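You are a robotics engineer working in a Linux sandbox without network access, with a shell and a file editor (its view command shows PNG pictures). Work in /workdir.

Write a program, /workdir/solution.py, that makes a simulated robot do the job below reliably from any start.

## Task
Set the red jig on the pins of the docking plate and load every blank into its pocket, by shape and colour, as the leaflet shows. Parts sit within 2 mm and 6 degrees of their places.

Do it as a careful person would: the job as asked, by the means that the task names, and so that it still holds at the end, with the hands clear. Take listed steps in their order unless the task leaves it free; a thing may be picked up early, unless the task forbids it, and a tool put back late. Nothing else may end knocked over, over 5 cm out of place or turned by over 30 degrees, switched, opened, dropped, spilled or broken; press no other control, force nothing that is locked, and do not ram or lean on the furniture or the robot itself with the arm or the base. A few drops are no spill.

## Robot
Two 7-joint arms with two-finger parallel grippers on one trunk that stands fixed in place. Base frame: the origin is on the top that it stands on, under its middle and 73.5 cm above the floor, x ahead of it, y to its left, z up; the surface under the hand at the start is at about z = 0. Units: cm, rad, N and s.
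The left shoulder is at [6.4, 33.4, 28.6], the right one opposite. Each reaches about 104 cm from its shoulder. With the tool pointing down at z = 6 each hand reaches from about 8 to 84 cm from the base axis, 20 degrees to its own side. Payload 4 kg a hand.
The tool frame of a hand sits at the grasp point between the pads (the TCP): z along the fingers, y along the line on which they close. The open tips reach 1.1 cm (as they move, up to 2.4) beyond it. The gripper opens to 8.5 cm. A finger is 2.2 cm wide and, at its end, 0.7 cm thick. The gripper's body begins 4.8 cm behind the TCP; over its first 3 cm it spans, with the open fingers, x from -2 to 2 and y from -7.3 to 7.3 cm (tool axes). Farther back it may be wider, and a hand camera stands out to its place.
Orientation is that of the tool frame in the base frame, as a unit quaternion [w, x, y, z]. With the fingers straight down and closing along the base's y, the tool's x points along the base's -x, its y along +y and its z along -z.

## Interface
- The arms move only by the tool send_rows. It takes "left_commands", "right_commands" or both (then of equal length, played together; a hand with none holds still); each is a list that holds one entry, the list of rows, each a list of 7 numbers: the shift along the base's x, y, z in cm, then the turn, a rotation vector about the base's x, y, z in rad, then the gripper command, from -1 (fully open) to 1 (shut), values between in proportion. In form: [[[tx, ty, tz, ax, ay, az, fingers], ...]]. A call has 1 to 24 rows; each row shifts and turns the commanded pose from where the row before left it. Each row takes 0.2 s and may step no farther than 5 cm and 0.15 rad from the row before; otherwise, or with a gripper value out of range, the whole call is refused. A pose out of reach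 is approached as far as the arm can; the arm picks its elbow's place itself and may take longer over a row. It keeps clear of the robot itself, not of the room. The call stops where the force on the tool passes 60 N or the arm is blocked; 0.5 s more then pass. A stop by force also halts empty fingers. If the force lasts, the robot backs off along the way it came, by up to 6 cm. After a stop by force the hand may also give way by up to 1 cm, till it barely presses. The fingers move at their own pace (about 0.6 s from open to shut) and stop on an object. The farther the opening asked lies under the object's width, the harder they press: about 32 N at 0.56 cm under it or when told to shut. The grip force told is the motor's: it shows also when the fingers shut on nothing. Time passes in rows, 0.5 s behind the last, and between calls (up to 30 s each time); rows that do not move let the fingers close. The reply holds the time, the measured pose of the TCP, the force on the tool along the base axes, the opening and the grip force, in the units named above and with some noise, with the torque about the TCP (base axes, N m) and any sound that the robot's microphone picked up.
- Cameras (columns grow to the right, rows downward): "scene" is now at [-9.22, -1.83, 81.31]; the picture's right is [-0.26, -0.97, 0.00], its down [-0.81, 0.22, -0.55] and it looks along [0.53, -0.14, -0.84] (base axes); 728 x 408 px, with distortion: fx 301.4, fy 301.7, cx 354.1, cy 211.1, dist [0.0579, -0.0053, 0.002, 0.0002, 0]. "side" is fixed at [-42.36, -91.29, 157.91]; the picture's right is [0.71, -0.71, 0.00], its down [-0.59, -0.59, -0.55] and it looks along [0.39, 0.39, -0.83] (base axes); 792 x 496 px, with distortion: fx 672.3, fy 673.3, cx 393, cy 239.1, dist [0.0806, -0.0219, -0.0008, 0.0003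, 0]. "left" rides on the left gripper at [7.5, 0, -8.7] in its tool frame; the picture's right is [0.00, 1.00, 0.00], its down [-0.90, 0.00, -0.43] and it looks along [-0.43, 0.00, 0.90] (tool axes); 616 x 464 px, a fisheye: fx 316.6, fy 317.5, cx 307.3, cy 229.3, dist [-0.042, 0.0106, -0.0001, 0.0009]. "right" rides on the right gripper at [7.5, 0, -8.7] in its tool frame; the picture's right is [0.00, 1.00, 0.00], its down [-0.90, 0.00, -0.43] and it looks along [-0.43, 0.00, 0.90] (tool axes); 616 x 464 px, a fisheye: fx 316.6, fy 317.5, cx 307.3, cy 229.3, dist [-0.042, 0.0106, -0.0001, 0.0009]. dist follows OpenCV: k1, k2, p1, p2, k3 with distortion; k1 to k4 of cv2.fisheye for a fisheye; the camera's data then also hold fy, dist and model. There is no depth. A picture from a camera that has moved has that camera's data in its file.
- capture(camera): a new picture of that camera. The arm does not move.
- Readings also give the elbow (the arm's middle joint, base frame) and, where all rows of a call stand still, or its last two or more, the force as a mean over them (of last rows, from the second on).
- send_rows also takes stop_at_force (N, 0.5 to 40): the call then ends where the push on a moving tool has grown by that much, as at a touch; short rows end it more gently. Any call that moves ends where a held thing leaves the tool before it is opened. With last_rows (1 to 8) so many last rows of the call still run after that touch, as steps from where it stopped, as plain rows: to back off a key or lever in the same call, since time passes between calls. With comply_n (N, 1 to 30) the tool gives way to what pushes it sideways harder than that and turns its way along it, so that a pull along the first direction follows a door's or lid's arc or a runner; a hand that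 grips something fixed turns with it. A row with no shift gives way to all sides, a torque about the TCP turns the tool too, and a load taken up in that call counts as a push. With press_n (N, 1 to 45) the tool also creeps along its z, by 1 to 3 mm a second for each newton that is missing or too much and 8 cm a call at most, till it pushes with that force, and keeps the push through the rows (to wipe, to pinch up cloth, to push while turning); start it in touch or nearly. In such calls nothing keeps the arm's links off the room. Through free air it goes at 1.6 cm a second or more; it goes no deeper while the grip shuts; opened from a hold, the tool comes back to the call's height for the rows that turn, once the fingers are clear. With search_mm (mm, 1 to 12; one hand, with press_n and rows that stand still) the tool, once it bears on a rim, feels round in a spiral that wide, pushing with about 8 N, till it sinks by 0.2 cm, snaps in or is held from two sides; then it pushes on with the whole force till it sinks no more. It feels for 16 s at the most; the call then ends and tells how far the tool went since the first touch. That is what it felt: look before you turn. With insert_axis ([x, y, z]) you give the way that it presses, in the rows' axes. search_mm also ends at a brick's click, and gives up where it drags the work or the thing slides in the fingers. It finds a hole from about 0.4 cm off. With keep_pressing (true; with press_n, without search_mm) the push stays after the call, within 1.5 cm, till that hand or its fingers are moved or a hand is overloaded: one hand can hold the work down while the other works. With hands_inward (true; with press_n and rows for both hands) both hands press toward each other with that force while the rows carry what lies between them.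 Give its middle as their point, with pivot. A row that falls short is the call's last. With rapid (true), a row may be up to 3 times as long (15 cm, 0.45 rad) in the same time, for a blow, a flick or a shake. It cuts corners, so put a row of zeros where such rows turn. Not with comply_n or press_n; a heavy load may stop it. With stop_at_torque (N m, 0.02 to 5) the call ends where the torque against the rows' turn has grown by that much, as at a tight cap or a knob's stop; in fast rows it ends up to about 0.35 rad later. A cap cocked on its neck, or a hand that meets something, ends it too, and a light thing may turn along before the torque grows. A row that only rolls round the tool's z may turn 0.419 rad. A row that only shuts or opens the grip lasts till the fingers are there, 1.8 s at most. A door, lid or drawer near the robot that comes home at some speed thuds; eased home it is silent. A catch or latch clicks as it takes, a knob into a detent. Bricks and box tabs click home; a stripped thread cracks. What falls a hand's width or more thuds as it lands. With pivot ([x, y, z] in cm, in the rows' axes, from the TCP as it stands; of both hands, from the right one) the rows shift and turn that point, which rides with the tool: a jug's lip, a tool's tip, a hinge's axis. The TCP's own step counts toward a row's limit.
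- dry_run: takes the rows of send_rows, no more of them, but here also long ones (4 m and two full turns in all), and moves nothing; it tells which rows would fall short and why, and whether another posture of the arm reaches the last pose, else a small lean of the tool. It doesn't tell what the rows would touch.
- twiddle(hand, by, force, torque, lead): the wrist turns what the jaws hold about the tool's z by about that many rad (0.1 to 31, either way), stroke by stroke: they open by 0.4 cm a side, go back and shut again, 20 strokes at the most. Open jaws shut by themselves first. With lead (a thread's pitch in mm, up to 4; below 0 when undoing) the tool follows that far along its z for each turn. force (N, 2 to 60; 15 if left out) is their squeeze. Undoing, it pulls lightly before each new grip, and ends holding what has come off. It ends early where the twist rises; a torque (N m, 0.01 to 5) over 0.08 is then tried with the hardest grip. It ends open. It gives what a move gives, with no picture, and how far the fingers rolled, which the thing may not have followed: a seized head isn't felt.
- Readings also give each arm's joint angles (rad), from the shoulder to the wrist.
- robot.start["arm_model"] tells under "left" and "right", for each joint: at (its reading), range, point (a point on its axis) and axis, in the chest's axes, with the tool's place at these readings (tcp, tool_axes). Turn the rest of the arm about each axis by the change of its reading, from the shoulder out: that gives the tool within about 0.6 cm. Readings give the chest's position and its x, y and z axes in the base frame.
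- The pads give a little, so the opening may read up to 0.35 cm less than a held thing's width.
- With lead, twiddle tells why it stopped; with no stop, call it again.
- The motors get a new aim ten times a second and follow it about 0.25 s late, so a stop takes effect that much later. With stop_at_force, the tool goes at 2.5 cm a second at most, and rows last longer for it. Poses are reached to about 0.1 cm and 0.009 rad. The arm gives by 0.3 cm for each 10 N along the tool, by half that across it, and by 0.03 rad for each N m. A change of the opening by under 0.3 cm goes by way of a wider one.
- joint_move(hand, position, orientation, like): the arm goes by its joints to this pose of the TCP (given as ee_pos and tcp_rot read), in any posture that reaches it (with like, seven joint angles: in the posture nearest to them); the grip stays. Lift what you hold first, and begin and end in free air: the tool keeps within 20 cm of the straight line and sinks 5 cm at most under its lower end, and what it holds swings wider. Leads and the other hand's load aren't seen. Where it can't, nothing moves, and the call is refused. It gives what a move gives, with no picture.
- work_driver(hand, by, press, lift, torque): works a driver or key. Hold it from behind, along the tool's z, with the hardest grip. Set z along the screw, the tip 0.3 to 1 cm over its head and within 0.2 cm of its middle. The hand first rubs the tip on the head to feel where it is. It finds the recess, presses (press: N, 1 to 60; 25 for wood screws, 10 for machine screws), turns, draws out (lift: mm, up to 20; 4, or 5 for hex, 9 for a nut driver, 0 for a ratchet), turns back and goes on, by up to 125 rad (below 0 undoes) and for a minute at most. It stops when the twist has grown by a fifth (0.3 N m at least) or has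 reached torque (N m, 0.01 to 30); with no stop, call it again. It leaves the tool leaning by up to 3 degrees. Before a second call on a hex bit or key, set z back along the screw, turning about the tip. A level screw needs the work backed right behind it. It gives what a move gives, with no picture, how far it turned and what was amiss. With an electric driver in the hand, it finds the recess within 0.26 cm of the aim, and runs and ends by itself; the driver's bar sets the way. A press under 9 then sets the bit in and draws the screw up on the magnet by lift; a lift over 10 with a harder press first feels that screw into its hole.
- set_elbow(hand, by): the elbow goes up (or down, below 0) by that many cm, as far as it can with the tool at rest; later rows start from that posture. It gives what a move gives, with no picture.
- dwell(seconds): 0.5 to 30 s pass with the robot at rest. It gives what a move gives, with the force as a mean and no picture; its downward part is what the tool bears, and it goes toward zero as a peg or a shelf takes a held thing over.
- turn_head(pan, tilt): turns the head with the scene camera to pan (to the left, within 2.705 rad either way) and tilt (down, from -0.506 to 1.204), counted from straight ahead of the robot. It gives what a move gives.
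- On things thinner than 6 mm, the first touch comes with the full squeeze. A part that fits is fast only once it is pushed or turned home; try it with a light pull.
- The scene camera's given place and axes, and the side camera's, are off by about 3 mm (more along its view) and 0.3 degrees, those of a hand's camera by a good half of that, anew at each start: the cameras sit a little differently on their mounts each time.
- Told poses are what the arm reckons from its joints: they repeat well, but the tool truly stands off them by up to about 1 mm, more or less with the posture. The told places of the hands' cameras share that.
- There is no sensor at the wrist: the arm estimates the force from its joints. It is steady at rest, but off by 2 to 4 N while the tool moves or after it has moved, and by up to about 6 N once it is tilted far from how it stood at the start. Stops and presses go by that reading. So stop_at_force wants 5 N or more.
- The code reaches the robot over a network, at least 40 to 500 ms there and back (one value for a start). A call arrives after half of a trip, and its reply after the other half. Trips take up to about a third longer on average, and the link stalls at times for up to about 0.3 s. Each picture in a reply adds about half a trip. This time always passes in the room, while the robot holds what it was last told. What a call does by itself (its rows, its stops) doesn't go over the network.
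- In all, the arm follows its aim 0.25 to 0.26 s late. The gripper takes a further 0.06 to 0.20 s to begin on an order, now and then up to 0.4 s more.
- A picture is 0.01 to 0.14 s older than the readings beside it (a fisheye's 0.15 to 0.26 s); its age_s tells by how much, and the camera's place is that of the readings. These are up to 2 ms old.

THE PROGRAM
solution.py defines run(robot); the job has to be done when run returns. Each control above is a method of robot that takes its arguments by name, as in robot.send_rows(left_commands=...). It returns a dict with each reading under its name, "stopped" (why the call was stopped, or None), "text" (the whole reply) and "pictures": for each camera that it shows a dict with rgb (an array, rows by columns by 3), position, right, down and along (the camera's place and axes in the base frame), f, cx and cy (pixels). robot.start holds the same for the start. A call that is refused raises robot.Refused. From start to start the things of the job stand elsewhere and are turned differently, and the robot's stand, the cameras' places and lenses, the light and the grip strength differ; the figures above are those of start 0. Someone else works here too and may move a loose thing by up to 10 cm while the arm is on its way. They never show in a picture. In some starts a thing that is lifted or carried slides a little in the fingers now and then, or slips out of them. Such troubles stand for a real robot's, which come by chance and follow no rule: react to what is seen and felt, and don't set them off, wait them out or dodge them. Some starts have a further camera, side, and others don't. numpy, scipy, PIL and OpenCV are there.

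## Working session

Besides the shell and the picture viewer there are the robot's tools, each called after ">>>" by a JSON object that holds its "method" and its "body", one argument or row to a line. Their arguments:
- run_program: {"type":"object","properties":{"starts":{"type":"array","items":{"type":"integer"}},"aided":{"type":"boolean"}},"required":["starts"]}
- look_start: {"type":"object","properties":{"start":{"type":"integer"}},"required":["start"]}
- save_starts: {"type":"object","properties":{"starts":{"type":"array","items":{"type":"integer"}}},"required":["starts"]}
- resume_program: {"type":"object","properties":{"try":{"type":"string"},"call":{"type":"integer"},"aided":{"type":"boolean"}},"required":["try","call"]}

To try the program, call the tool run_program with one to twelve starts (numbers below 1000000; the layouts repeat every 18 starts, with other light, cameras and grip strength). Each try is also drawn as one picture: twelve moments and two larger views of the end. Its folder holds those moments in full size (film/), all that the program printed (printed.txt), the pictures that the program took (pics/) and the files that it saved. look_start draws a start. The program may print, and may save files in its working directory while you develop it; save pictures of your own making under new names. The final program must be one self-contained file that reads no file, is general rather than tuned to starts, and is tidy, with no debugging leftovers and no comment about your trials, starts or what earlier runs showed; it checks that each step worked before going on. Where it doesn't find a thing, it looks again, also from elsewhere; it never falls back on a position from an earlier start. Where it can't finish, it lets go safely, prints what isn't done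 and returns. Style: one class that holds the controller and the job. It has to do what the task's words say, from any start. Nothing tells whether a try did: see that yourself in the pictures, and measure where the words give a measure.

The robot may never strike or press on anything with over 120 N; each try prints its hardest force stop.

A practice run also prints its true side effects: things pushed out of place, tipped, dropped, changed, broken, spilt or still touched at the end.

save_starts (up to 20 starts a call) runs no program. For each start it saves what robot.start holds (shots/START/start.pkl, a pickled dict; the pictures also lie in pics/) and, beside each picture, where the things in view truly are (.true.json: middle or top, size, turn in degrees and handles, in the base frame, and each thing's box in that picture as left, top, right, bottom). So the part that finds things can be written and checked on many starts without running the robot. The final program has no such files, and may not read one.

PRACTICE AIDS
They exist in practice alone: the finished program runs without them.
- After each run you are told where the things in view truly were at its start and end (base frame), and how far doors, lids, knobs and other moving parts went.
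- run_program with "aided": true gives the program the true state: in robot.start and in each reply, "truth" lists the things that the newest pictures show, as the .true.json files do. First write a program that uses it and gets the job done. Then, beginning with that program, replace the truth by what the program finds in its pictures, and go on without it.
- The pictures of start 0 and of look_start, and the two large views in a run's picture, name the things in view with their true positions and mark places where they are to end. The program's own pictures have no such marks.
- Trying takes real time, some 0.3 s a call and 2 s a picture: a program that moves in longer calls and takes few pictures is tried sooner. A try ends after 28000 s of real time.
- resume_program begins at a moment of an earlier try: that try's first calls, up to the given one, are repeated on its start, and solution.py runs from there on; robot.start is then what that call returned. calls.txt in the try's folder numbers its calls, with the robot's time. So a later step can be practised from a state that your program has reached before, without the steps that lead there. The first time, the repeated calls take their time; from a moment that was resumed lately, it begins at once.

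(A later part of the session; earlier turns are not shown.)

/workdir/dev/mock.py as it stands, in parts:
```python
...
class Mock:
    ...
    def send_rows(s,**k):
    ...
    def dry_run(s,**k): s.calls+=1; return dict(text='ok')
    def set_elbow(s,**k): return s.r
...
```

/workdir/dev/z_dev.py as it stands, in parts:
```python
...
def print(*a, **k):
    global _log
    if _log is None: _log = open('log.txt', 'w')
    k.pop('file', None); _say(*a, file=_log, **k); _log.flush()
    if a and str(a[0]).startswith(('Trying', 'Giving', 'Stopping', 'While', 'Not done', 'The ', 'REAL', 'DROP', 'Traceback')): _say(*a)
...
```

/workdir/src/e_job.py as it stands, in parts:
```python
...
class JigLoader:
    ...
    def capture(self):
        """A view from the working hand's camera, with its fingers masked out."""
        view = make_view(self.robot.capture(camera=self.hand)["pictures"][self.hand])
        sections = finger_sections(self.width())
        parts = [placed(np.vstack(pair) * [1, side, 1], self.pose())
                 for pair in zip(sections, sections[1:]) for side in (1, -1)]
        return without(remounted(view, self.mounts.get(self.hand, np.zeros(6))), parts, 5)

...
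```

```bash
cd /workdir && cp -r src dev/src_028 && ls runs | tail -50 && cat dev/hole.py && grep -h "^SEAT" runs/018*/log.txt runs/021*/log.txt runs/028*/log.txt | awk '{print $3, $4, $5}' | sort -k1,1 -k3,3n | awk '{k=$1" "$2; n[k]++; if (n[k]<=6) print}'
```

```text
016_start2008
016_start5
016_start8
017_start11
017_start16
017_start4
018_start3006
018_start3007
018_start3011
018_start3012
018_start3013
018_start3014
018_start3016
018_start3017
018_start3019
018_start3020
018_start3022
018_start3023
019_start4000
019_start4001
019_start4002
019_start4003
019_start4004
019_start4005
019_start4008
019_start4011
019_start4014
019_start4015
019_start4016
019_start4017
020_start4011
021_start4011
022_start6002
022_start6003
022_start6004
022_start6005
022_start6006
022_start6007
022_start6008
022_start6009
022_start6010
022_start6011
022_start6012
022_start6016
024_start6011
025_start6011
026_start6011
027_start6011
028_start6003
028_start6011
import sys,re
for run in sys.argv[1:]:
    Ls=open(f'runs/{run}/log.txt').read().split('\n'); print(run, 'injected',sum('INJ' in l for l in Ls),'withdraw',sum('withdraw' in l for l in Ls))
    for i,l in enumerate(Ls):
        if 'feel_for_hole/send' in l:
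            F=lambda s:re.search(r'F (\[.*?\])',s).group(1)
            z=lambda s:re.search(r'\[ ?\S+ +\S+ +(\S+)',s.split(' r ')[-1] if ' r ' in s else s.split(' l ')[-1]).group(1)
            t=lambda s:int(re.search(r' t(\d+)/',s).group(1))
            nxt=next((x for x in Ls[i+1:i+12] if x.startswith(('SEAT','AIM','Trying'))),'')
            print(' ',next(x for x in Ls[i::-1] if x.startswith(('INJ','AIM')))[:16],Ls[i-1][:10],'z',z(Ls[i-2]),z(l),z(Ls[i+1]),'dt',t(l)-t(Ls[i-2]),F(l),'->',F(Ls[i+1]),nxt[:26])
beech True 0.80
beech True 0.89
beech True 0.91
beech True 0.93
beech True 0.93
beech True 0.93
black False 0.65
black False 0.67
black False 0.67
black True 0.69
black True 0.71
black False 0.72
black True 0.73
black False 0.75
black True 0.75
black True 0.75
black True 0.75
black False 0.79
blue True 0.81
blue True 0.83
blue True 0.88
blue True 0.88
blue True 0.88
blue True 0.88
blue False 0.95
gold True 0.83
gold True 0.87
gold True 0.88
gold True 0.91
gold True 0.91
gold False 0.92
gold False 0.92
gold True 0.92
white False 0.43
white False 0.47
white True 0.51
white False 0.69
white False 0.92
white False 0.92
white True 0.92
white True 0.92
white True 0.92
white True 0.92
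white True 0.92
yellow True 0.88
yellow True 0.88
yellow True 0.88
yellow True 0.90
yellow True 0.90
yellow False 0.91
yellow True 0.91
```

```bash
cd /workdir && python dev/hole.py 028_start6003 028_start6011 2>&1 | head -120
```

```text
028_start6003 injected 14 withdraw 0
  INJ aim 0 0.17 LOWER 0.49 z 2.41 1.961 1.961 dt 9 [-1.1, -2.7, 0.7] -> [-1.4, -3.1, 0.9] SEAT 0 white True 1.00 60 
  INJ aim 1 0.17 LOWER 0.61 z 2.56 1.94 1.94 dt 4 [-0.8, 0.3, 2.1] -> [-0.7, 0.3, 1.9] SEAT 1 white True 1.00 60 
  INJ aim 2 0.21 LOWER 0.55 z 2.44 1.86 1.86 dt 5 [-0.2, 1.0, -0.1] -> [-0.4, 0.9, -0.6] SEAT 2 white True 1.00 60 
  INJ aim 3 0.12 LOWER 0.59 z 2.823 2.26 2.26 dt 4 [-1.8, 0.2, -1.0] -> [-1.6, 0.5, -1.5] SEAT 3 white True 0.93 56 
  INJ aim 4 0.16 LOWER 0.93 z 2.83 2.23 2.24 dt 4 [-1.1, -0.5, 2.4] -> [-0.7, -0.3, 1.5] AIM 4 blue jig [ 0.029  0.
  AIM 4 blue jig [ LOWER 0.89 z 2.81 2.23 2.23 dt 4 [-0.9, 0.0, 2.2] -> [-0.6, -0.5, 1.6] SEAT 4 blue True 0.98 47 [
  INJ aim 5 0.25 LOWER 0.44 z 2.48 1.87 1.87 dt 5 [0.0, -1.6, 2.5] -> [-0.4, -1.9, 2.3] SEAT 5 yellow True 1.00 48
  INJ aim 7 0.25 LOWER 0.62 z 2.685 2.097 2.097 dt 6 [-2.3, 0.2, 0.5] -> [-2.0, 0.1, 0.3] SEAT 7 blue True 0.98 47 [
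  INJ aim 8 0.21 LOWER 0.56 z 2.908 2.325 2.326 dt 6 [-0.6, -0.5, 0.7] -> [-0.5, -0.2, 0.1] SEAT 8 gold True 0.92 44 [
  INJ aim 9 0.27 LOWER 0.46 z 2.772 2.267 2.267 dt 8 [-0.6, -0.2, 0.5] -> [-1.0, -0.4, -0.2] SEAT 9 black True 0.92 34 
  INJ aim 11 0.22 LOWER 0.65 z 2.959 2.37 2.372 dt 6 [0.5, -0.2, -0.6] -> [0.1, 0.0, -1.3] SEAT 11 black True 0.75 36
  INJ aim 12 0.23 LOWER 0.58 z 2.654 2.038 2.038 dt 6 [-2.1, -0.7, 0.0] -> [-1.7, -0.6, -0.4] SEAT 12 beech True 1.00 55
  INJ aim 13 0.21 LOWER 0.57 z 3.121 2.501 2.511 dt 6 [-2.1, -0.4, 2.6] -> [-1.6, 0.0, 1.7] SEAT 13 beech True 1.00 55
  INJ aim 14 0.21 LOWER 0.60 z 3.093 2.484 2.496 dt 5 [1.4, -1.1, 2.2] -> [0.9, -1.1, 1.9] SEAT 14 beech True 1.00 55
028_start6011 injected 12 withdraw 0
  INJ aim 0 0.23 LOWER 0.46 z 2.38 1.93 1.93 dt 18 [0.3, 2.9, 4.8] -> [0.3, 2.9, 4.9] SEAT 0 white True 1.00 60 
  INJ aim 2 0.14 LOWER 0.76 z 2.75 2.15 2.15 dt 3 [0.5, 0.8, -0.3] -> [0.2, -0.3, 0.0] SEAT 2 white True 1.00 60 
  AIM 4 blue jig [ LOWER 0.47 z 2.41 1.95 1.95 dt 17 [-11.6, 2.7, 7.7] -> [-9.7, 4.4, 5.8] SEAT 4 blue True 0.96 46 [
  INJ aim 5 0.19 LOWER 0.61 z 2.45 1.89 1.89 dt 5 [0.3, 1.1, 0.8] -> [0.2, 0.8, 0.3] SEAT 5 yellow True 0.98 47
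  INJ aim 6 0.21 LOWER 0.60 z 2.917 2.305 2.305 dt 6 [1.8, 0.7, -0.1] -> [1.3, 0.3, -0.3] SEAT 6 yellow True 1.00 36
  INJ aim 7 0.20 LOWER 0.45 z 2.4 1.931 1.931 dt 10 [-1.0, -0.1, -0.7] -> [-1.5, -0.2, -0.6] SEAT 7 blue True 0.98 47 [
  INJ aim 3 0.19 LOWER 0.50 z 2.724 2.146 2.136 dt 4 [0.1, 1.3, -0.5] -> [0.0, 2.1, -0.3] SEAT 3 white True 1.00 60 
```

```bash
cd /workdir && grep -n "feel_for_hole/send" runs/028_start6011/log.txt | cut -c1-60; n=$(grep -n "feel_for_hole/send" runs/028_start6011/log.txt | sed -n 3p | cut -d: -f1); sed -n "$((n-22)),$((n+10))p" runs/028_start6011/log.txt | cut -c1-420
```

```text
65:  [63] t146/226 bring/put/feel_for_hole/send  r 2 [44.197
121:  [108] t227/362 bring/put/feel_for_hole/send  r 2 [44.1
139:  [122] t267/447 bring/put/feel_for_hole/send  r 2 [39.5
159:  [137] t298/506 bring/put/feel_for_hole/send  r 2 [39.5
178:  [151] t327/563 bring/put/feel_for_hole/send  r 2 [39.9
197:  [165] t360/612 bring/put/feel_for_hole/send  r 2 [39.7
369:  [285] t568/978 bring/put/feel_for_hole/send  r 2 [43.8
AIM 2 white jig [-0.02   0.029  0.014  0.001] 303 0.99 blank [ 0.143  0.025 -0.047 -0.001] 66 0.94 
INJ aim 2 0.14
  [107] t224/354 put/lower/move/send  r 10 [44.17   3.01   2.75  -1.565  0.     0.   ] w 2.61 F [0.5, 0.3, -0.1] q [ 0.6  0.8 -0.2  1.5  0.2  0.8  0.6] stopped in row 9 (right hand): the force on the tool changed by as much as was asked; the commanded pose now lies on the row's line, as far along as the tool got 
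LOWER 0.76 [0.   0.04]
  [108] t227/362 bring/put/feel_for_hole/send  r 2 [44.19   3.12   2.15  -1.568  0.     0.   ] w 2.61 F [0.5, 0.8, -0.3] q [ 0.6  0.8 -0.2  1.5  0.2  0.8  0.6] stopped in row 2 (right hand): it sank and bears again, or is held from two sides; the commanded pose is now the measured one time_s: 227.4
  [109] t228/364 put/feel_for_hole/move/send  r 2 [44.2    3.12   2.15  -1.568  0.     0.   ] w 2.61 F [0.2, -0.3, 0.0] q [ 0.6  0.8 -0.2  1.5  0.2  0.8  0.6]  
  [110] t230/366 release2/release/set_fingers/send  r 2 [44.193  3.12   2.14  -1.568 -0.003  0.   ] w 3.28 F [0.6, 0.5, -0.6] q [ 0.6  0.8 -0.2  1.5  0.2  0.8  0.6]  
  [111] t232/368 release2/release/move/send  r 7 [44.25   3.17   6.51  -1.568  0.     0.   ] w 3.28 F [-0.6, 0.2, -1.5] q [ 0.6  0.8 -0.3  1.5  0.2  0.9  0.6]  
  [112] capture right _run_code/bring2/bring/check_placed/capture
SEAT 2 white True 1.00 60 [-0.04 -0.01  0.    0.    0.    0.  ] 
PLAN ('blue', 'right', 0.5, 2.8, array([ 48.44, -17.03,   0.68,  -2.41,   0.  ,   0.  ]), array([39.52, 14.82,  1.88, -0.52,  0.  ,  0.  ]), '')
  [114] t236/375 take/follow/move/send  r 11 [ 48.457 -17.041   5.07   -2.407  -0.004   0.001] w 4.0 F [0.7, -0.3, -1.8] q [ 0.3  0.6 -0.1  1.8  0.1  0.7  0.3]  
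  [115] capture right bring2/bring/take/observe/capture
MAP beech(36,-11)0.87 beech(42,-19)0.85 blue(48,-17)0.73 blue(54,-16)0.68 yellow(38,-28)0.83 gold(31,-22)0.74 gold(32,-16)0.73 yellow(15,-16)0.80 black(23,-33)0.66 black(10,-25)0.60
PLAN ('blue', 'right', -2.1, 2.8, array([ 48.48, -16.92,   0.68,  -2.39,   0.  ,   0.  ]), array([39.52, 14.82,  1.88, -0.52,  0.  ,  0.  ]), '')
  [117] t240/384 take/grip/move/send  r 11 [ 48.54  -16.884   0.7    -2.399   0.002  -0.007] w 4.0 F [-0.1, -0.8, -1.1] q [ 0.3  0.7 -0.1  1.8  0.1  0.6  0.3]  
  [118] t242/386 take/grip/set_fingers/send  r 2 [ 48.53  -16.884   0.7    -2.39    0.002  -0.007] w 2.84 F [1.2, -0.6, -0.5] q [ 0.3  0.7 -0.1  1.8  0.1  0.6  0.3]  
  [119] t247/393 grip/follow/move/send  r 20 [39.502 14.847  4.16  -0.52   0.001  0.004] w 2.81 F [0.6, -0.8, -0.1] q [ 0.7  1.  -0.5  1.3  0.5  1.   1.3]  
  [120] capture right bring/put/aim2/aim/capture
AIM 4 blue jig [0.117 0.024 0.03  0.005] 332 0.90 blank [-0.088 -0.009 -0.007  0.001] 53 0.75 
  [121] t250/400 put/lower/move/send  r 11 [39.567 14.848  2.41  -0.52   0.004 -0.001] w 2.81 F [-0.4, -0.6, 1.0] q [ 0.7  1.  -0.5  1.3  0.5  1.   1.3] stopped in row 11 (right hand): the force on the tool changed by as much as was asked; the commanded pose now lies on the row's line, as far along as the tool got 
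LOWER 0.47 [0.01 0.04]
  [122] t267/447 bring/put/feel_for_hole/send  r 2 [39.595 14.839  1.95  -0.522 -0.003  0.005] w 2.81 F [-11.6, 2.7, 7.7] q [ 0.7  1.  -0.5  1.3  0.5  1.   1.3]  time_s: 266.7
  [123] t268/450 put/feel_for_hole/move/send  r 2 [39.595 14.821  1.95  -0.524 -0.001  0.002] w 2.81 F [-9.7, 4.4, 5.8] q [ 0.7  1.  -0.5  1.3  0.5  1.   1.3]  
  [124] t269/453 release2/release/set_fingers/send  r 2 [39.575 14.821  1.95  -0.524 -0.001  0.002] w 3.48 F [1.4, 0.9, -0.5] q [ 0.7  1.  -0.5  1.3  0.5  1.   1.3]  
  [125] t271/455 release2/release/move/send  r 7 [40.579 14.16   5.93  -0.532 -0.003 -0.011] w 3.48 F [1.4, 0.1, -0.7] q [ 0.7  0.9 -0.5  1.3  0.5  1.1  1.3]  
  [126] capture right _run_code/bring2/bring/check_placed/capture
SEAT 4 blue True 0.96 46 [-0.01  0.02  0.   -0.    0.    0.  ] 
  [127] t274/460 bring/take/choose/raise_elbow set_elbow r 0 [40.555 14.191  5.96  -0.532 -0.004 -0.009] w 3.48 F [0.1, 0.1, -2.5] q [ 0.8  0.9 -0.3  1.3  0.2  1.   1.5]  
PLAN ('yellow', 'right', 0.6, 2.8, array([ 37.88, -27.56,   0.68,  -3.  ,   0.  ,   0.  ]), array([39.55,  9.02,  1.88, -2.61,  0.  ,  0.  ]), '')
  [129] t279/466 take/follow/move/send  r 22 [ 37.875 -27.56    5.11   -3.     -0.     -0.002] w 4.0 F [0.1, 0.4, -0.5] q [ 0.4  0.5  0.4  2.2 -0.3  0.5  0.3]  
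  [130] capture right bring2/bring/take/observe/capture
MAP beech(36,-11)0.87 yellow(38,-27)0.82 beech(42,-19)0.78 gold(32,-16)0.73 blue(54,-16)0.68 gold(31,-22)0.74 yellow(15,-16)0.80 black(23,-33)0.66 black(10,-25)0.60
```

```bash
cd /workdir && grep -n "^SEAT.*white" runs/028_start6011/log.txt | cut -c1-220; n=$(grep -n "^SEAT 3 white True 0.51" runs/028_start6011/log.txt | cut -d: -f1); sed -n "$((n-22)),$((n+2))p" runs/028_start6011/log.txt | cut -c1-320
```

```text
70:SEAT 0 white True 1.00 60 [-0.01  0.05  0.    0.01  0.    0.  ] 
86:SEAT 1 white True 0.97 58 [0.01 0.01 0.   0.01 0.   0.  ] 
105:SEAT 2 white False 0.69 102 [ 0.09  0.04 -0.14 -0.    0.14 -0.  ] 
106:SEAT 3 white True 0.51 55 [ 0.06  0.03 -0.07 -0.02 -0.07 -0.  ] 
126:SEAT 2 white True 1.00 60 [-0.04 -0.01  0.    0.    0.    0.  ] 
328:SEAT 0 white True 1.00 139 [-0.05  0.01  0.03  0.01  0.01 -0.02] 
329:SEAT 1 white True 0.99 146 [-0.03 -0.    0.01 -0.01  0.04 -0.04] 
330:SEAT 3 white False 0.43 60 [-0.06  0.04  0.08 -0.03 -0.12 -0.01] 
340:SEAT 3 white False 0.47 44 [ 0.05  0.03  0.01 -0.02 -0.01 -0.09] 
345:SEAT 2 white True 0.98 135 [-0.09  0.    0.05  0.01 -0.04 -0.03] 
374:SEAT 3 white True 1.00 60 [-0.08  0.01  0.    0.    0.    0.  ] 
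382:SEAT 0 white True 0.92 128 [-0.02  0.   -0.06  0.01  0.01  0.01] 
383:SEAT 1 white True 0.97 148 [-0.   -0.   -0.05  0.    0.02 -0.03] 
384:SEAT 2 white True 0.99 137 [-0.06 -0.01 -0.01  0.01 -0.03 -0.03] 
396:SEAT 3 white True 0.99 131 [-0.05 -0.    0.05  0.   -0.01 -0.01] 
  [78] t172/270 release2/release/move/send  r 7 [44.197  8.983  5.95  -1.559 -0.001 -0.007] w 3.28 F [0.9, 0.8, -1.4] q [ 0.8  0.8 -0.1  1.3  0.1  1.   0.7]  
  [79] capture right _run_code/bring2/bring/check_placed/capture
SEAT 1 white True 0.97 58 [0.01 0.01 0.   0.01 0.   0.  ] 
PLAN ('white', 'right', 0.7, 2.6, array([ 59.39, -21.54,   0.7 ,   2.89,   0.  ,   0.  ]), array([44.17,  3.24,  1.9 , -1.57,  0.  ,  0.  ]), '')
  [81] t177/279 take/follow/move/send  r 19 [ 59.421 -21.505   5.06    2.889  -0.002  -0.   ] w 3.8 F [-0.3, -1.0, -0.7] q [ 0.4  0.8  0.3  1.5 -0.3  0.9 -0.2]  
  [82] capture right bring2/bring/take/observe/capture
MAP white(60,-22)0.79 blue(48,-17)0.67 blue(54,-16)0.67 beech(42,-19)0.85 yellow(38,-28)0.83 gold(32,-16)0.73 beech(36,-11)0.87 yellow(15,-16)0.80 white(13,-9)0.76 gold(31,-22)0.74 black(23,-33)0.66 black(10,-25)0.60
PLAN ('white', 'right', -2.1, 2.6, array([ 59.98, -21.77,   0.7 ,   2.88,   0.  ,   0.  ]), array([44.17,  3.24,  1.9 , -1.57,  0.  ,  0.  ]), '')
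  [84] t182/289 take/grip/move/send  r 11 [ 60.061 -21.655   0.69    2.881  -0.002  -0.   ] w 3.8 F [-0.2, 1.2, -0.8] q [ 0.4  0.9  0.3  1.5 -0.3  0.8 -0.2]  
  [85] t184/290 take/grip/set_fingers/send  r 2 [ 59.971 -21.685   0.68    2.881  -0.002  -0.   ] w 2.61 F [0.5, 0.6, 0.1] q [ 0.4  0.9  0.3  1.5 -0.3  0.8 -0.2]  
  [86] t188/297 grip/follow/move/send  r 19 [44.213  3.243  4.18  -1.571  0.001  0.001] w 0.0 F [0.1, 0.5, -0.7] q [ 0.7  0.8 -0.1  1.5  0.1  0.8  0.7] stopped in row 19 (right hand): the held thing left the tool; the commanded pose is now the measured one 
  [87] t190/300 move/send/set_fingers/send  r 2 [44.213  3.243  4.18  -1.574  0.001  0.001] w 3.8 F [-0.4, -0.2, -1.2] q [ 0.7  0.8 -0.1  1.5  0.1  0.8  0.7]  
Trying again: the white piece slipped out of the fingers.
  [88] t192/301 find_astray/rise/move/send  r 6 [44.29   3.283  8.96  -1.574  0.004  0.001] w 3.8 F [-0.1, -0.5, -1.2] q [ 0.7  0.7 -0.1  1.5  0.1  0.9  0.7]  
  [89] t193/304 bring/find_astray/set_fingers/send  r 2 [44.283  3.283  8.93  -1.574  0.001  0.001] w 8.53 F [-0.5, -0.1, -1.5] q [ 0.7  0.7 -0.1  1.5  0.1  0.9  0.7]  
  [91] t196/307 travel/follow/move/send  r 11 [44.869 -1.843 12.04  -0.654  0.001 -0.004] w 8.53 F [0.1, 0.7, -1.3] q [ 0.4  0.6 -0.4  1.6  0.3  1.   1.6]  
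  [92] capture right bring/find_astray/look_round/look_at/capture
  [94] t200/314 travel/follow/move/send  r 17 [44.857 -1.931 12.05  -2.45  -0.004  0.001] w 8.53 F [1.2, 0.0, 0.4] q [ 0.7  0.6  0.1  1.6 -0.   1.   0.1]  
  [95] capture right bring/find_astray/look_round/look_at/capture
  [97] t205/322 travel/follow/move/send  r 17 [44.869 -1.931 12.08   2.023  0.002  0.004] w 8.53 F [1.3, -0.1, -1.2] q [ 1.   0.6  0.6  1.6 -0.4  1.  -1.5]  
  [98] capture right bring/find_astray/look_round/look_at/capture
SEAT 2 white False 0.69 102 [ 0.09  0.04 -0.14 -0.    0.14 -0.  ] 
SEAT 3 white True 0.51 55 [ 0.06  0.03 -0.07 -0.02 -0.07 -0.  ] 
ASTRAY [] [35.96  6.11  1.8   4.72  0.    0.  ]
PLAN ('white', 'right', 2.2, 2.6, array([13.38, -8.93,  0.7 , -1.79,  0.  ,  0.  ]), array([44.17,  3.24,  1.9 , -1.57,  0.  ,  0.  ]), '')
```

```bash
cd /workdir && python - <<'E'
import cv2, numpy as np
ims=[cv2.imread(f'runs/028_start6011/c{n:04d}.png') for n in (92,95,98)]
ims=[cv2.resize(i[60:400,120:500],None,fx=1.6,fy=1.6,interpolation=cv2.INTER_CUBIC) for i in ims]
cv2.imwrite('/tmp/a.png',np.hstack(ims))
E
sed -n 326,376p runs/028_start6011/log.txt | grep -v "^  \[" | cut -c1-260
```

```text
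SEAT 0 white True 1.00 139 [-0.05  0.01  0.03  0.01  0.01 -0.02] 
SEAT 1 white True 0.99 146 [-0.03 -0.    0.01 -0.01  0.04 -0.04] 
SEAT 3 white False 0.43 60 [-0.06  0.04  0.08 -0.03 -0.12 -0.01] 
The white blank of pocket 4 doesn't seem to sit right.
SEAT 3 white False 0.47 44 [ 0.05  0.03  0.01 -0.02 -0.01 -0.09] 
MAP white(44,-2)0.75
MAP white(44,-2)0.75
MAP white(44,-2)0.75
ASTRAY [('white', array([44.39, -2.42,  3.04,  1.24, -0.2 , -0.13]), np.float64(0.75), '')] [35.96  6.11  1.8   4.72  0.    0.  ]
SEAT 2 white True 0.98 135 [-0.09  0.    0.05  0.01 -0.04 -0.03] 
SEAT 4 blue True 0.88 98 [-0.02 -0.01  0.05 -0.    0.02 -0.03] 
SEAT 5 yellow True 1.00 112 [-0.03 -0.02  0.03  0.    0.01 -0.06] 
SEAT 6 yellow True 0.98 110 [-0.06  0.02 -0.    0.01  0.04  0.02] 
SEAT 7 blue True 0.96 100 [0.   0.03 0.05 0.01 0.03 0.01] 
SEAT 8 gold True 0.95 93 [ 0.   -0.03 -0.05  0.   -0.04  0.05] 
SEAT 9 black True 0.84 92 [-0.04  0.04 -0.1   0.   -0.   -0.07] 
SEAT 10 gold True 0.91 86 [ 0.02 -0.01 -0.    0.   -0.03  0.01] 
SEAT 11 black True 0.98 88 [-0.03  0.09 -0.05  0.   -0.   -0.03] 
SEAT 12 beech True 1.00 102 [ 0.01 -0.03  0.08 -0.    0.01  0.  ] 
SEAT 13 beech True 0.98 121 [ 0.07  0.02  0.05  0.   -0.05 -0.05] 
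SEAT 14 beech True 1.00 102 [ 0.06  0.05  0.06 -0.   -0.05 -0.  ] 
PLAN ('white', 'right', 3.7, 3.8, array([44.51, -2.38,  2.49, -0.3 ,  0.13, -0.2 ]), array([44.19, -2.56,  2.04,  0.  ,  0.  ,  0.  ]), '')
PLAN ('white', 'right', 1.8, 3.8, array([44.32, -2.22,  2.55, -0.31,  0.13, -0.03]), array([43.94, -2.56,  2.22,  0.  ,  0.  ,  0.17]), '')
AIM 3 white jig [-0.033 -0.05  -0.025  0.002] 101 0.97 blank [ 0.14  -0.084 -0.019 -0.007] 81 0.86 
INJ aim 3 0.19
LOWER 0.50 [0.07 0.  ]
SEAT 3 white True 1.00 60 [-0.08  0.01  0.    0.    0.    0.  ] 
```

View /tmp/a.png

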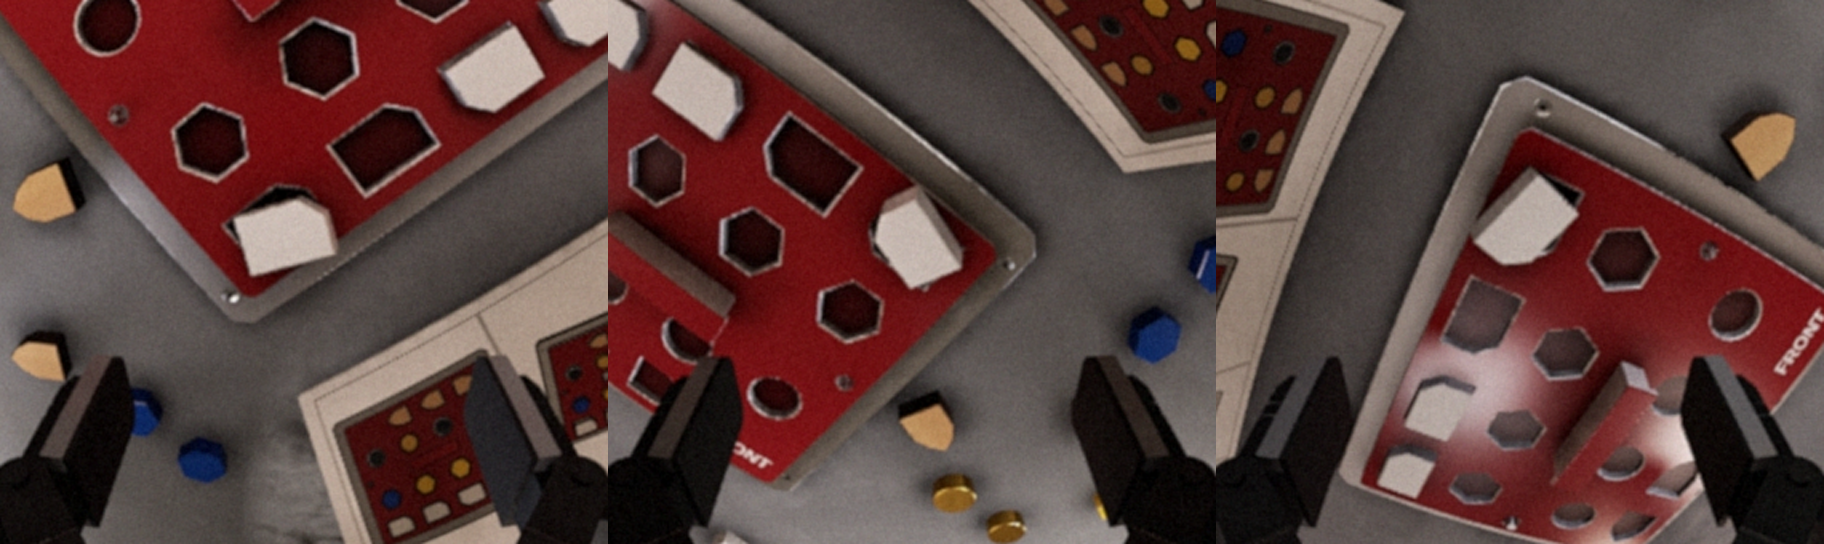

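```bash
cd /workdir && python - <<'E'
import glob,re,collections
import numpy as np
D=collections.defaultdict(list)
for f in sorted(glob.glob('runs/01[678]*/log.txt')+glob.glob('runs/02*/log.txt')):
    Ls=open(f).read().split('\n')
    last=''
    for i,l in enumerate(Ls):
        if 'capture' in l and l.startswith('  ['): last=l
        if l.startswith('SEAT'):
            p=l.split()
            mode='one' if 'check_placed' in last else 'insp' if 'inspect/look_round' in last or 'inspect' in last and 'find_astray' not in last else 'astray'
            D[(p[2],mode,p[3])].append((float(p[4]),f.split('/')[1],i+1))
for k in sorted(D):
    v=sorted(D[k]); print(k,len(v),[(a,b[:3]+b[9:]) for a,b,c in v[:5]])
E
```

```text
('beech', 'astray', 'False') 17 [(0.75, '0162006'), (0.77, '0165'), (0.78, '0162006'), (0.78, '0162008'), (0.79, '0165')]
('beech', 'astray', 'True') 6 [(0.98, '0214011'), (0.98, '0286011'), (0.99, '0214011'), (1.0, '0214011'), (1.0, '0286011')]
('beech', 'insp', 'True') 66 [(0.93, '0183022'), (0.98, '0183011'), (0.98, '0183013'), (0.98, '0183014'), (0.98, '0183019')]
('beech', 'one', 'True') 66 [(0.8, '0183007'), (0.89, '0183013'), (0.91, '0183023'), (0.93, '0183012'), (0.93, '0286011')]
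('black', 'astray', 'False') 7 [(0.65, '0286003'), (0.67, '0183012'), (0.67, '0183012'), (0.72, '0286003'), (0.75, '0286003')]
('black', 'astray', 'True') 3 [(0.84, '0286011'), (0.9, '0214011'), (0.98, '0286011')]
('black', 'insp', 'False') 1 [(0.79, '0214011')]
('black', 'insp', 'True') 45 [(0.75, '0183022'), (0.79, '0183014'), (0.8, '0183006'), (0.82, '0183016'), (0.84, '0162008')]
('black', 'one', 'True') 44 [(0.69, '0183016'), (0.71, '0183013'), (0.73, '0214011'), (0.75, '0286003'), (0.75, '0286011')]
('blue', 'astray', 'False') 2 [(0.92, '0168'), (0.95, '0183023')]
('blue', 'astray', 'True') 2 [(0.88, '0286011'), (0.96, '0286011')]
('blue', 'insp', 'True') 46 [(0.84, '0165'), (0.88, '0286003'), (0.89, '0162008'), (0.89, '0183013'), (0.89, '0183017')]
('blue', 'one', 'True') 44 [(0.81, '0183014'), (0.83, '0162008'), (0.83, '0183023'), (0.85, '0174'), (0.88, '0183006')]
('gold', 'astray', 'False') 3 [(0.8, '0165'), (0.92, '0183017'), (0.92, '0183017')]
('gold', 'astray', 'True') 2 [(0.91, '0286011'), (0.95, '0286011')]
('gold', 'insp', 'True') 46 [(0.87, '0183011'), (0.88, '0286011'), (0.91, '0214011'), (0.93, '0183016'), (0.93, '0214011')]
('gold', 'one', 'True') 44 [(0.83, '0214011'), (0.92, '0174'), (0.92, '0183007'), (0.92, '0183014'), (0.92, '0183016')]
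('white', 'astray', 'False') 16 [(0.47, '0286011'), (0.69, '0286011'), (0.76, '0162008'), (0.76, '0168'), (0.83, '0168')]
('white', 'astray', 'True') 3 [(0.51, '0286011'), (0.98, '0286011'), (0.99, '0168')]
('white', 'insp', 'False') 1 [(0.43, '0286011')]
('white', 'insp', 'True') 93 [(0.92, '0286011'), (0.96, '0183007'), (0.96, '0183014'), (0.96, '0183022'), (0.97, '0162008')]
('white', 'one', 'True') 87 [(0.92, '0183012'), (0.92, '0183013'), (0.92, '0183014'), (0.92, '0183014'), (0.93, '0183022')]
('yellow', 'astray', 'False') 1 [(0.91, '0286003')]
('yellow', 'astray', 'True') 3 [(0.98, '0286011'), (1.0, '0286003'), (1.0, '0286011')]
('yellow', 'insp', 'True') 46 [(0.91, '0286003'), (0.93, '0286003'), (0.95, '0183022'), (0.96, '0162008'), (0.96, '0183017')]
('yellow', 'one', 'True') 43 [(0.83, '0168'), (0.88, '0183011'), (0.88, '0183017'), (0.88, '0214011'), (0.9, '0183007')]
```

```bash
cd /workdir && cat dev/probe.py; grep -n "search" runs/028_start6011/calls.txt | cut -c1-200; grep -n "search" runs/022_start6011/calls.txt | cut -c1-200; sed -n 120,126p runs/028_start6011/calls.txt | cut -c1-200; cat runs/02[4-7]_start6011/printed.txt | cut -c1-300
```

```text
def run(robot):
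    print({k: v for k, v in robot.start.items() if k.startswith(('right_ee', 'right_tcp', 'right_contact', 'right_grip', 'stopped'))})
    print([l for l in robot.start['text'].split('\n') if not l.startswith(('left', 'right', 'chest', 'head', 'time'))])
    robot.capture(camera='right')
120 246.6 s capture
121 249.5 s send_rows
122 266.7 s send_rows
123 267.7 s send_rows
124 269.3 s send_rows
125 271.3 s send_rows
126 271.4 s capture
{'stopped': None, 'right_ee_pos': [39.18, 3.26, 4.55], 'right_tcp_rot': [0.169, 0.25, 0.953, -0.032], 'right_contact_force': [9.3, 6.9, 8.8], 'right_grip_width': 2.81, 'right_grip_force': 29.5}
['the right tool went since the first touch: [-0.12, -0.16, 0.02]']
{'stopped': "stopped in row 10 (right hand): the force on the tool changed by as much as was asked; the commanded pose now lies on the row's line, as far along as the tool got", 'right_ee_pos': [39.29, 3.38, 4.98], 'right_tcp_rot': [0.166, 0.251, 0.953, -0.044], 'right_contact_force': [1.6, -0.6, -0
["stopped in row 10 (right hand): the force on the tool changed by as much as was asked; the commanded pose now lies on the row's line, as far along as the tool got"]
{'stopped': None, 'right_ee_pos': [39.17, 3.28, 4.55], 'right_tcp_rot': [0.169, 0.25, 0.953, -0.032], 'right_contact_force': [2.8, 0.4, 0.4], 'right_grip_width': 3.48, 'right_grip_force': 0.1}
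[]
{'stopped': None, 'right_ee_pos': [37.42, 3.19, 8.01], 'right_tcp_rot': [0.165, 0.247, 0.954, -0.042], 'right_contact_force': [1.3, -0.3, -1.1], 'right_grip_width': 3.48, 'right_grip_force': 0.1}
[]
```

```bash
cd /workdir && cat > solution.py <<'E'
import numpy as np
def run(robot):
    def show(tag, r): print(tag, r['right_ee_pos'], r['right_contact_force'], r['right_torque'], r['right_grip_width'], r['stopped'])
    r = robot.start; show('start', r)
    for _ in range(5):
        f = np.array(r['right_contact_force'][:2])
        r = robot.send_rows(right_commands=[[[*(0.015 * f), 0, 0, 0, 0, 1]] + 2 * [[0] * 6 + [1]]]); show('ease', r)
    g = 1 - 2 * 3.5 / 8.5
    r = robot.send_rows(right_commands=[2 * [[0] * 6 + [g]]]); show('open', r)
    r = robot.send_rows(right_commands=[[[0, 0, 1.5, 0, 0, 0, g]] * 3 + 2 * [[0] * 6 + [g]]]); show('up', r)
    robot.capture(camera='right')
E
```

```text
(no output)
```

>>> {"method": "resume_program", "body": {
  "try": "028_start6011",
  "call": 122
}}

```text
start 6011: the program ran to its end; ended at 276 s after 8 calls; force stops 0; side effects: none; picture: runs/029_start6011/film.png
truly, at the start (base frame, cm): red jig middle [29.6, 35.3, 1.7], turned 171.0 degrees; white name blank middle [42.0, -39.3, 0.7], turned 176.0 degrees; white name blank middle [13.4, -8.9, 0.7], turned 77.0 degrees; white name blank middle [60.0, -21.9, 0.7], turned -15.0 degrees; white name blank middle [48.2, -23.0, 0.7], turned -175.0 degrees; blue hexagon blank middle [48.5, -17.1, 0.7], turned -78.0 degrees; yellow hexagon blank middle [37.9, -27.6, 0.7], turned -51.0 degrees; yellow hexagon blank middle [15.1, -15.7, 0.7], turned -38.0 degrees; blue hexagon blank middle [53.9, -16.6, 0.7], turned 30.0 degrees;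 gold round blank middle [31.1, -22.6, 0.7], turned -64.0 degrees; black round blank middle [9.7, -25.2, 0.7], turned 52.0 degrees; gold round blank middle [31.9, -16.6, 0.7], turned 88.0 degrees; black round blank middle [22.6, -32.9, 0.7], turned 101.0 degrees; beech shield blank middle [42.0, -19.2, 0.7], turned -130.0 degrees; beech shield blank middle [26.9, -43.8, 0.7], turned 166.0 degrees; beech shield blank middle [35.9, -11.1, 0.7], turned -112.0 degrees
truly, at the end (base frame, cm): red jig middle [36.0, 6.0, 2.5], turned -90.0 degrees; white name blank middle [44.2, 14.7, 1.9], turned -90.0 degrees; white name blank middle [44.2, 3.1, 1.9], turned 90.0 degrees; white name blank middle [44.7, -2.5, 2.4], turned 72.0 degrees; white name blank middle [44.3, 8.9, 1.9], turned -90.0 degrees; blue hexagon blank middle [39.7, 14.7, 1.9], turned 30.0 degrees; yellow hexagon blank middle [37.9, -27.6, 0.7], turned -51.0 degrees; yellow hexagon blank middle [15.1, -15.7, 0.7], turned -38.0 degrees; blue hexagon blank middle [53.9, -16.6, 0.7], turned 30.0 degrees; gold round blank middle [31.1, -22.6, 0.7], turned -64.0 degrees; black round blank middle [9.7, -25.2, 0.7], turned 52.0 degrees; gold round blank middle [31.9, -16.6, 0.7], turned 88.0 degrees; black round blank middle [22.6, -32.9, 0.7], turned 101.0 degrees; beech shield blank middle [42.0, -19.2, 0.7], turned -130.0 degrees; beech shield blank middle [26.9, -43.8, 0.7], turned 166.0 degrees; beech shield blank middle [35.9, -11.1, 0.7], turned -112.0 degrees
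start [39.62, 14.87, 4.3] [-11.6, 2.7, 7.7] [0.16, 0.44, -0.23] 2.81 None
ease [39.61, 14.85, 4.3] [-9.7, 3.4, 6.9] [0.03, 0.39, -0.24] 2.81 None
ease [39.6, 14.84, 4.3] [-7.3, 4.4, 6.6] [-0.05, 0.36, -0.2] 2.81 None
ease [39.6, 14.85, 4.29] [-6.6, 3.1, 7.2] [-0.06, 0.35, -0.23] 2.81 None
ease [39.59, 14.84, 4.29] [-5.2, 3.1, 6.8] [0.03, 0.44, -0.19] 2.81 None
ease [39.59, 14.84, 4.29] [-5.2, 3.2, 6.9] [0.05, 0.46, -0.2] 2.81 None
open [39.59, 14.84, 4.29] [0.2, -0.2, -2.1] [0.15, 0.21, -0.3] 3.48 None
up [40.0, 14.44, 8.46] [1.4, 0.3, -1.8] [-0.05, 0.31, -0.11] 3.48 None
```

```bash
cd /workdir && cat > solution.py <<'E'
import numpy as np
def run(robot):
    def show(tag, r): print(tag, r['time_s'], r['right_ee_pos'], r['right_contact_force'], r['right_torque'], r['right_grip_width'], r['stopped'], [l for l in r['text'].split('\n') if not l.startswith(('left', 'right', 'chest', 'head', 'time'))])
    r = robot.start; show('start', r)
    r = robot.send_rows(right_commands=[6 * [[0] * 6 + [1]]], comply_n=2); show('comply', r)
    g = 1 - 2 * 3.5 / 8.5
    r = robot.send_rows(right_commands=[2 * [[0] * 6 + [g]]]); show('open', r)
    r = robot.send_rows(right_commands=[[[0, 0, 1.5, 0, 0, 0, g]] * 3 + 2 * [[0] * 6 + [g]]]); show('up', r)
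E
```

```text
(no output)
```

>>> {"method": "resume_program", "body": {
  "try": "028_start6011",
  "call": 122
}}

```text
start 6011: the program ran to its end; ended at 272 s after 3 calls; force stops 0; side effects: none; picture: runs/030_start6011/film.png
truly, at the start (base frame, cm): red jig middle [29.6, 35.3, 1.7], turned 171.0 degrees; white name blank middle [42.0, -39.3, 0.7], turned 176.0 degrees; white name blank middle [13.4, -8.9, 0.7], turned 77.0 degrees; white name blank middle [60.0, -21.9, 0.7], turned -15.0 degrees; white name blank middle [48.2, -23.0, 0.7], turned -175.0 degrees; blue hexagon blank middle [48.5, -17.1, 0.7], turned -78.0 degrees; yellow hexagon blank middle [37.9, -27.6, 0.7], turned -51.0 degrees; yellow hexagon blank middle [15.1, -15.7, 0.7], turned -38.0 degrees; blue hexagon blank middle [53.9, -16.6, 0.7], turned 30.0 degrees; gold round blank middle [31.1, -22.6, 0.7], turned -64.0 degrees; black round blank middle [9.7, -25.2, 0.7], turned 52.0 degrees; gold round blank middle [31.9, -16.6, 0.7], turned 88.0 degrees; black round blank middle [22.6, -32.9, 0.7], turned 101.0 degrees; beech shield blank middle [42.0, -19.2, 0.7], turned -130.0 degrees; beech shield blank middle [26.9, -43.8, 0.7], turned 166.0 degrees; beech shield blank middle [35.9, -11.1, 0.7], turned -112.0 degrees
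truly, at the end (base frame, cm): red jig middle [36.0, 6.0, 2.5], turned -90.0 degrees; white name blank middle [44.2, 14.7, 1.9], turned -90.0 degrees; white name blank middle [44.2, 3.1, 1.9], turned 90.0 degrees; white name blank middle [44.7, -2.5, 2.4], turned 72.0 degrees; white name blank middle [44.3, 8.9, 1.9], turned -90.0 degrees; blue hexagon blank middle [39.7, 14.7, 1.9], turned 30.0 degrees; yellow hexagon blank middle [37.9, -27.6, 0.7], turned -51.0 degrees; yellow hexagon blank middle [15.1, -15.7, 0.7], turned -38.0 degrees; blue hexagon blank middle [53.9, -16.6, 0.7], turned 30.0 degrees; gold round blank middle [31.1, -22.6, 0.7], turned -64.0 degrees; black round blank middle [9.7, -25.2, 0.7], turned 52.0 degrees; gold round blank middle [31.9, -16.6, 0.7], turned 88.0 degrees; black round blank middle [22.6, -32.9, 0.7], turned 101.0 degrees; beech shield blank middle [42.0, -19.2, 0.7], turned -130.0 degrees; beech shield blank middle [26.9, -43.8, 0.7], turned 166.0 degrees; beech shield blank middle [35.9, -11.1, 0.7], turned -112.0 degrees
start 266.7 [39.62, 14.87, 4.3] [-11.6, 2.7, 7.7] [0.16, 0.44, -0.23] 2.81 None ['the right tool went since the first touch: [0.07, 0.02, -0.46]']
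comply 268.5 [39.62, 14.85, 4.3] [-11.4, 3.5, 7.6] [0.06, 0.55, -0.3] 2.81 None []
open 270.1 [39.59, 14.85, 4.3] [0.8, 0.0, -0.7] [0.03, 0.19, -0.12] 3.48 None []
up 271.7 [40.61, 14.23, 8.44] [1.6, -0.4, -0.5] [0.03, 0.17, -0.15] 3.48 None []
```

```bash
cd /workdir && cat > solution.py <<'E'
import numpy as np
def run(robot):
    def show(tag, r): print(tag, r['time_s'], r['right_ee_pos'], r['right_contact_force'], r['right_torque'], r['right_grip_width'], r['stopped'], [l for l in r['text'].split('\n') if not l.startswith(('left', 'right', 'chest', 'head', 'time'))])
    r = robot.start; show('start', r)
    print(robot.dry_run(right_commands=[[[0, 0, 1, 0, 0, 0, 1]]]))
    try:
        r = robot.set_elbow(hand='right', by=0.1); show('elbow', r)
    except robot.Refused as e: print('refused', e)
    g = 1 - 2 * 3.5 / 8.5
    r = robot.send_rows(right_commands=[2 * [[0] * 6 + [g]]]); show('open', r)
    r = robot.send_rows(right_commands=[[[0, 0, 1.5, 0, 0, 0, g]] * 3 + 2 * [[0] * 6 + [g]]]); show('up', r)
E
```

```text
(no output)
```

>>> {"method": "resume_program", "body": {
  "try": "028_start6011",
  "call": 122
}}

```text
start 6011: the program ran to its end; ended at 271 s after 4 calls; force stops 0; side effects: none; picture: runs/031_start6011/film.png
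truly, at the start (base frame, cm): red jig middle [29.6, 35.3, 1.7], turned 171.0 degrees; white name blank middle [42.0, -39.3, 0.7], turned 176.0 degrees; white name blank middle [13.4, -8.9, 0.7], turned 77.0 degrees; white name blank middle [60.0, -21.9, 0.7], turned -15.0 degrees; white name blank middle [48.2, -23.0, 0.7], turned -175.0 degrees; blue hexagon blank middle [48.5, -17.1, 0.7], turned -78.0 degrees; yellow hexagon blank middle [37.9, -27.6, 0.7], turned -51.0 degrees; yellow hexagon blank middle [15.1, -15.7, 0.7], turned -38.0 degrees; blue hexagon blank middle [53.9, -16.6, 0.7], turned 30.0 degrees; gold round blank middle [31.1, -22.6, 0.7], turned -64.0 degrees; black round blank middle [9.7, -25.2, 0.7], turned 52.0 degrees; gold round blank middle [31.9, -16.6, 0.7], turned 88.0 degrees; black round blank middle [22.6, -32.9, 0.7], turned 101.0 degrees; beech shield blank middle [42.0, -19.2, 0.7], turned -130.0 degrees; beech shield blank middle [26.9, -43.8, 0.7], turned 166.0 degrees; beech shield blank middle [35.9, -11.1, 0.7], turned -112.0 degrees
truly, at the end (base frame, cm): red jig middle [36.0, 6.0, 2.5], turned -90.0 degrees; white name blank middle [44.2, 14.7, 1.9], turned -90.0 degrees; white name blank middle [44.2, 3.1, 1.9], turned 90.0 degrees; white name blank middle [44.7, -2.5, 2.4], turned 72.0 degrees; white name blank middle [44.3, 8.9, 1.9], turned -90.0 degrees; blue hexagon blank middle [39.7, 14.7, 1.9], turned 30.0 degrees; yellow hexagon blank middle [37.9, -27.6, 0.7], turned -51.0 degrees; yellow hexagon blank middle [15.1, -15.7, 0.7], turned -38.0 degrees; blue hexagon blank middle [53.9, -16.6, 0.7], turned 30.0 degrees; gold round blank middle [31.1, -22.6, 0.7], turned -64.0 degrees; black round blank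 middle [9.7, -25.2, 0.7], turned 52.0 degrees; gold round blank middle [31.9, -16.6, 0.7], turned 88.0 degrees; black round blank middle [22.6, -32.9, 0.7], turned 101.0 degrees; beech shield blank middle [42.0, -19.2, 0.7], turned -130.0 degrees; beech shield blank middle [26.9, -43.8, 0.7], turned 166.0 degrees; beech shield blank middle [35.9, -11.1, 0.7], turned -112.0 degrees
start 266.7 [39.62, 14.87, 4.3] [-11.6, 2.7, 7.7] [0.16, 0.44, -0.23] 2.81 None ['the right tool went since the first touch: [0.07, 0.02, -0.46]']
{'stopped': None, 'text': 'every row is in reach', 'every row is in reach': '', 'pictures': {}}
elbow 267.7 [39.62, 14.86, 4.3] [-11.6, 3.3, 7.2] [0.05, 0.48, -0.28] 2.81 None []
open 269.3 [39.59, 14.85, 4.3] [1.4, 0.8, -0.5] [-0.16, 0.36, -0.13] 3.48 None []
up 270.9 [40.64, 14.24, 8.42] [0.9, 0.1, -1.3] [-0.29, 0.23, -0.04] 3.48 None []
```

```bash
cd /workdir && cat > solution.py <<'E'
import numpy as np
def run(robot):
    def show(tag, r): print(tag, r['time_s'], r['right_ee_pos'], r['right_contact_force'], r['right_torque'], r['right_grip_width'], r['stopped'], [l for l in r['text'].split('\n') if not l.startswith(('left', 'right', 'chest', 'head', 'time'))])
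    r = robot.start; show('start', r)
    rest = [[0] * 6 + [1]]
    r = robot.dwell(seconds=2); show('dwell', r)
    r = robot.send_rows(right_commands=[rest * 5], press_n=5, insert_axis=[0, 0, -1]); show('press', r)
    r = robot.send_rows(right_commands=[rest * 2], press_n=10, search_mm=1, insert_axis=[0, 0, -1]); show('search1', r)
    f = np.array(r['right_contact_force']) * [1, 1, 0]; f /= np.linalg.norm(f)
    r = robot.send_rows(right_commands=[[[*(0.3 * f), 0, 0, 0, 1]] * 6], stop_at_force=0.5); show('stop', r)
    g = 1 - 2 * 3.5 / 8.5
    r = robot.send_rows(right_commands=[2 * [[0] * 6 + [g]]]); show('open', r)
    r = robot.send_rows(right_commands=[[[0, 0, 1.5, 0, 0, 0, g]] * 3 + 2 * [[0] * 6 + [g]]]); show('up', r)
E
```

```text
(no output)
```

>>> {"method": "resume_program", "body": {
  "try": "028_start6011",
  "call": 122
}}

```text
start 6011: the program ran to its end; ended at 291 s after 6 calls; force stops 0; side effects: none; picture: runs/032_start6011/film.png
truly, at the start (base frame, cm): red jig middle [29.6, 35.3, 1.7], turned 171.0 degrees; white name blank middle [42.0, -39.3, 0.7], turned 176.0 degrees; white name blank middle [13.4, -8.9, 0.7], turned 77.0 degrees; white name blank middle [60.0, -21.9, 0.7], turned -15.0 degrees; white name blank middle [48.2, -23.0, 0.7], turned -175.0 degrees; blue hexagon blank middle [48.5, -17.1, 0.7], turned -78.0 degrees; yellow hexagon blank middle [37.9, -27.6, 0.7], turned -51.0 degrees; yellow hexagon blank middle [15.1, -15.7, 0.7], turned -38.0 degrees; blue hexagon blank middle [53.9, -16.6, 0.7], turned 30.0 degrees; gold round blank middle [31.1, -22.6, 0.7], turned -64.0 degrees; black round blank middle [9.7, -25.2, 0.7], turned 52.0 degrees; gold round blank middle [31.9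, -16.6, 0.7], turned 88.0 degrees; black round blank middle [22.6, -32.9, 0.7], turned 101.0 degrees; beech shield blank middle [42.0, -19.2, 0.7], turned -130.0 degrees; beech shield blank middle [26.9, -43.8, 0.7], turned 166.0 degrees; beech shield blank middle [35.9, -11.1, 0.7], turned -112.0 degrees
truly, at the end (base frame, cm): red jig middle [36.0, 6.0, 2.5], turned -90.0 degrees; white name blank middle [44.2, 14.7, 1.9], turned -90.0 degrees; white name blank middle [44.2, 3.1, 1.9], turned 90.0 degrees; white name blank middle [44.7, -2.5, 2.4], turned 72.0 degrees; white name blank middle [44.3, 8.8, 1.9], turned -90.0 degrees; blue hexagon blank middle [39.7, 14.7, 1.9], turned 30.0 degrees; yellow hexagon blank middle [37.9, -27.6, 0.7], turned -51.0 degrees; yellow hexagon blank middle [15.1, -15.7, 0.7], turned -38.0 degrees; blue hexagon blank middle [53.9, -16.6, 0.7], turned 30.0 degrees; gold round blank middle [31.1, -22.6, 0.7], turned -64.0 degrees; black round blank middle [9.7, -25.2, 0.7], turned 52.0 degrees; gold round blank middle [31.9, -16.6, 0.7], turned 88.0 degrees; black round blank middle [22.6, -32.9, 0.7], turned 101.0 degrees; beech shield blank middle [42.0, -19.2, 0.7], turned -130.0 degrees; beech shield blank middle [26.9, -43.8, 0.7], turned 166.0 degrees; beech shield blank middle [35.9, -11.1, 0.7], turned -112.0 degrees
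start 266.7 [39.62, 14.87, 4.3] [-11.6, 2.7, 7.7] [0.16, 0.44, -0.23] 2.81 None ['the right tool went since the first touch: [0.07, 0.02, -0.46]']
dwell 269.3 [39.62, 14.85, 4.3] [-11.4, 3.5, 7.6] [0.04, 0.54, -0.27] 2.81 None []
press 270.9 [39.62, 14.83, 4.31] [-10.8, 4.4, 4.6] [0.04, 0.63, -0.25] 2.81 None []
search1 287.7 [39.57, 14.89, 4.28] [-1.6, -0.9, 8.0] [-0.18, 0.17, -0.27] 2.81 None ['the right tool went since the first touch: [-0.05, 0.06, -0.02]']
stop 288.6 [39.57, 14.88, 4.29] [0.2, -1.5, 0.9] [0.07, 0.15, -0.24] 2.81 stopped in row 2 (right hand): the force on the tool changed by as much as was asked; the commanded pose now lies on the row's line, as far along as the tool got ["stopped in row 2 (right hand): the force on the tool changed by as much as was asked; the commanded pose now lies on the row's line, as far along as the tool got"]
open 289.8 [39.57, 14.88, 4.29] [1.0, -0.2, 0.3] [0.0, 0.19, -0.19] 3.48 None []
up 291.4 [39.59, 14.94, 8.88] [1.1, 0.7, 0.5] [-0.23, 0.38, -0.28] 3.48 None []
```

```bash
cd /workdir && cat > solution.py <<'E'
import numpy as np
def run(robot):
    def show(tag, r): print(tag, r['time_s'], r['right_ee_pos'], r['right_contact_force'], r['right_grip_width'], (r['stopped'] or '')[:30])
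    r = robot.start; show('start', r)
    r = robot.send_rows(right_commands=[[[0, 0, -0.2, 0, 0, 0, 1]] * 3], stop_at_force=3); show('stop', r)
    g = 1 - 2 * 3.5 / 8.5
    r = robot.send_rows(right_commands=[2 * [[0] * 6 + [g]]]); show('open', r)
    r = robot.send_rows(right_commands=[[[0, 0, 1.5, 0, 0, 0, g]] * 3 + 2 * [[0] * 6 + [g]]]); show('up', r)
E
```

```text
(no output)
```

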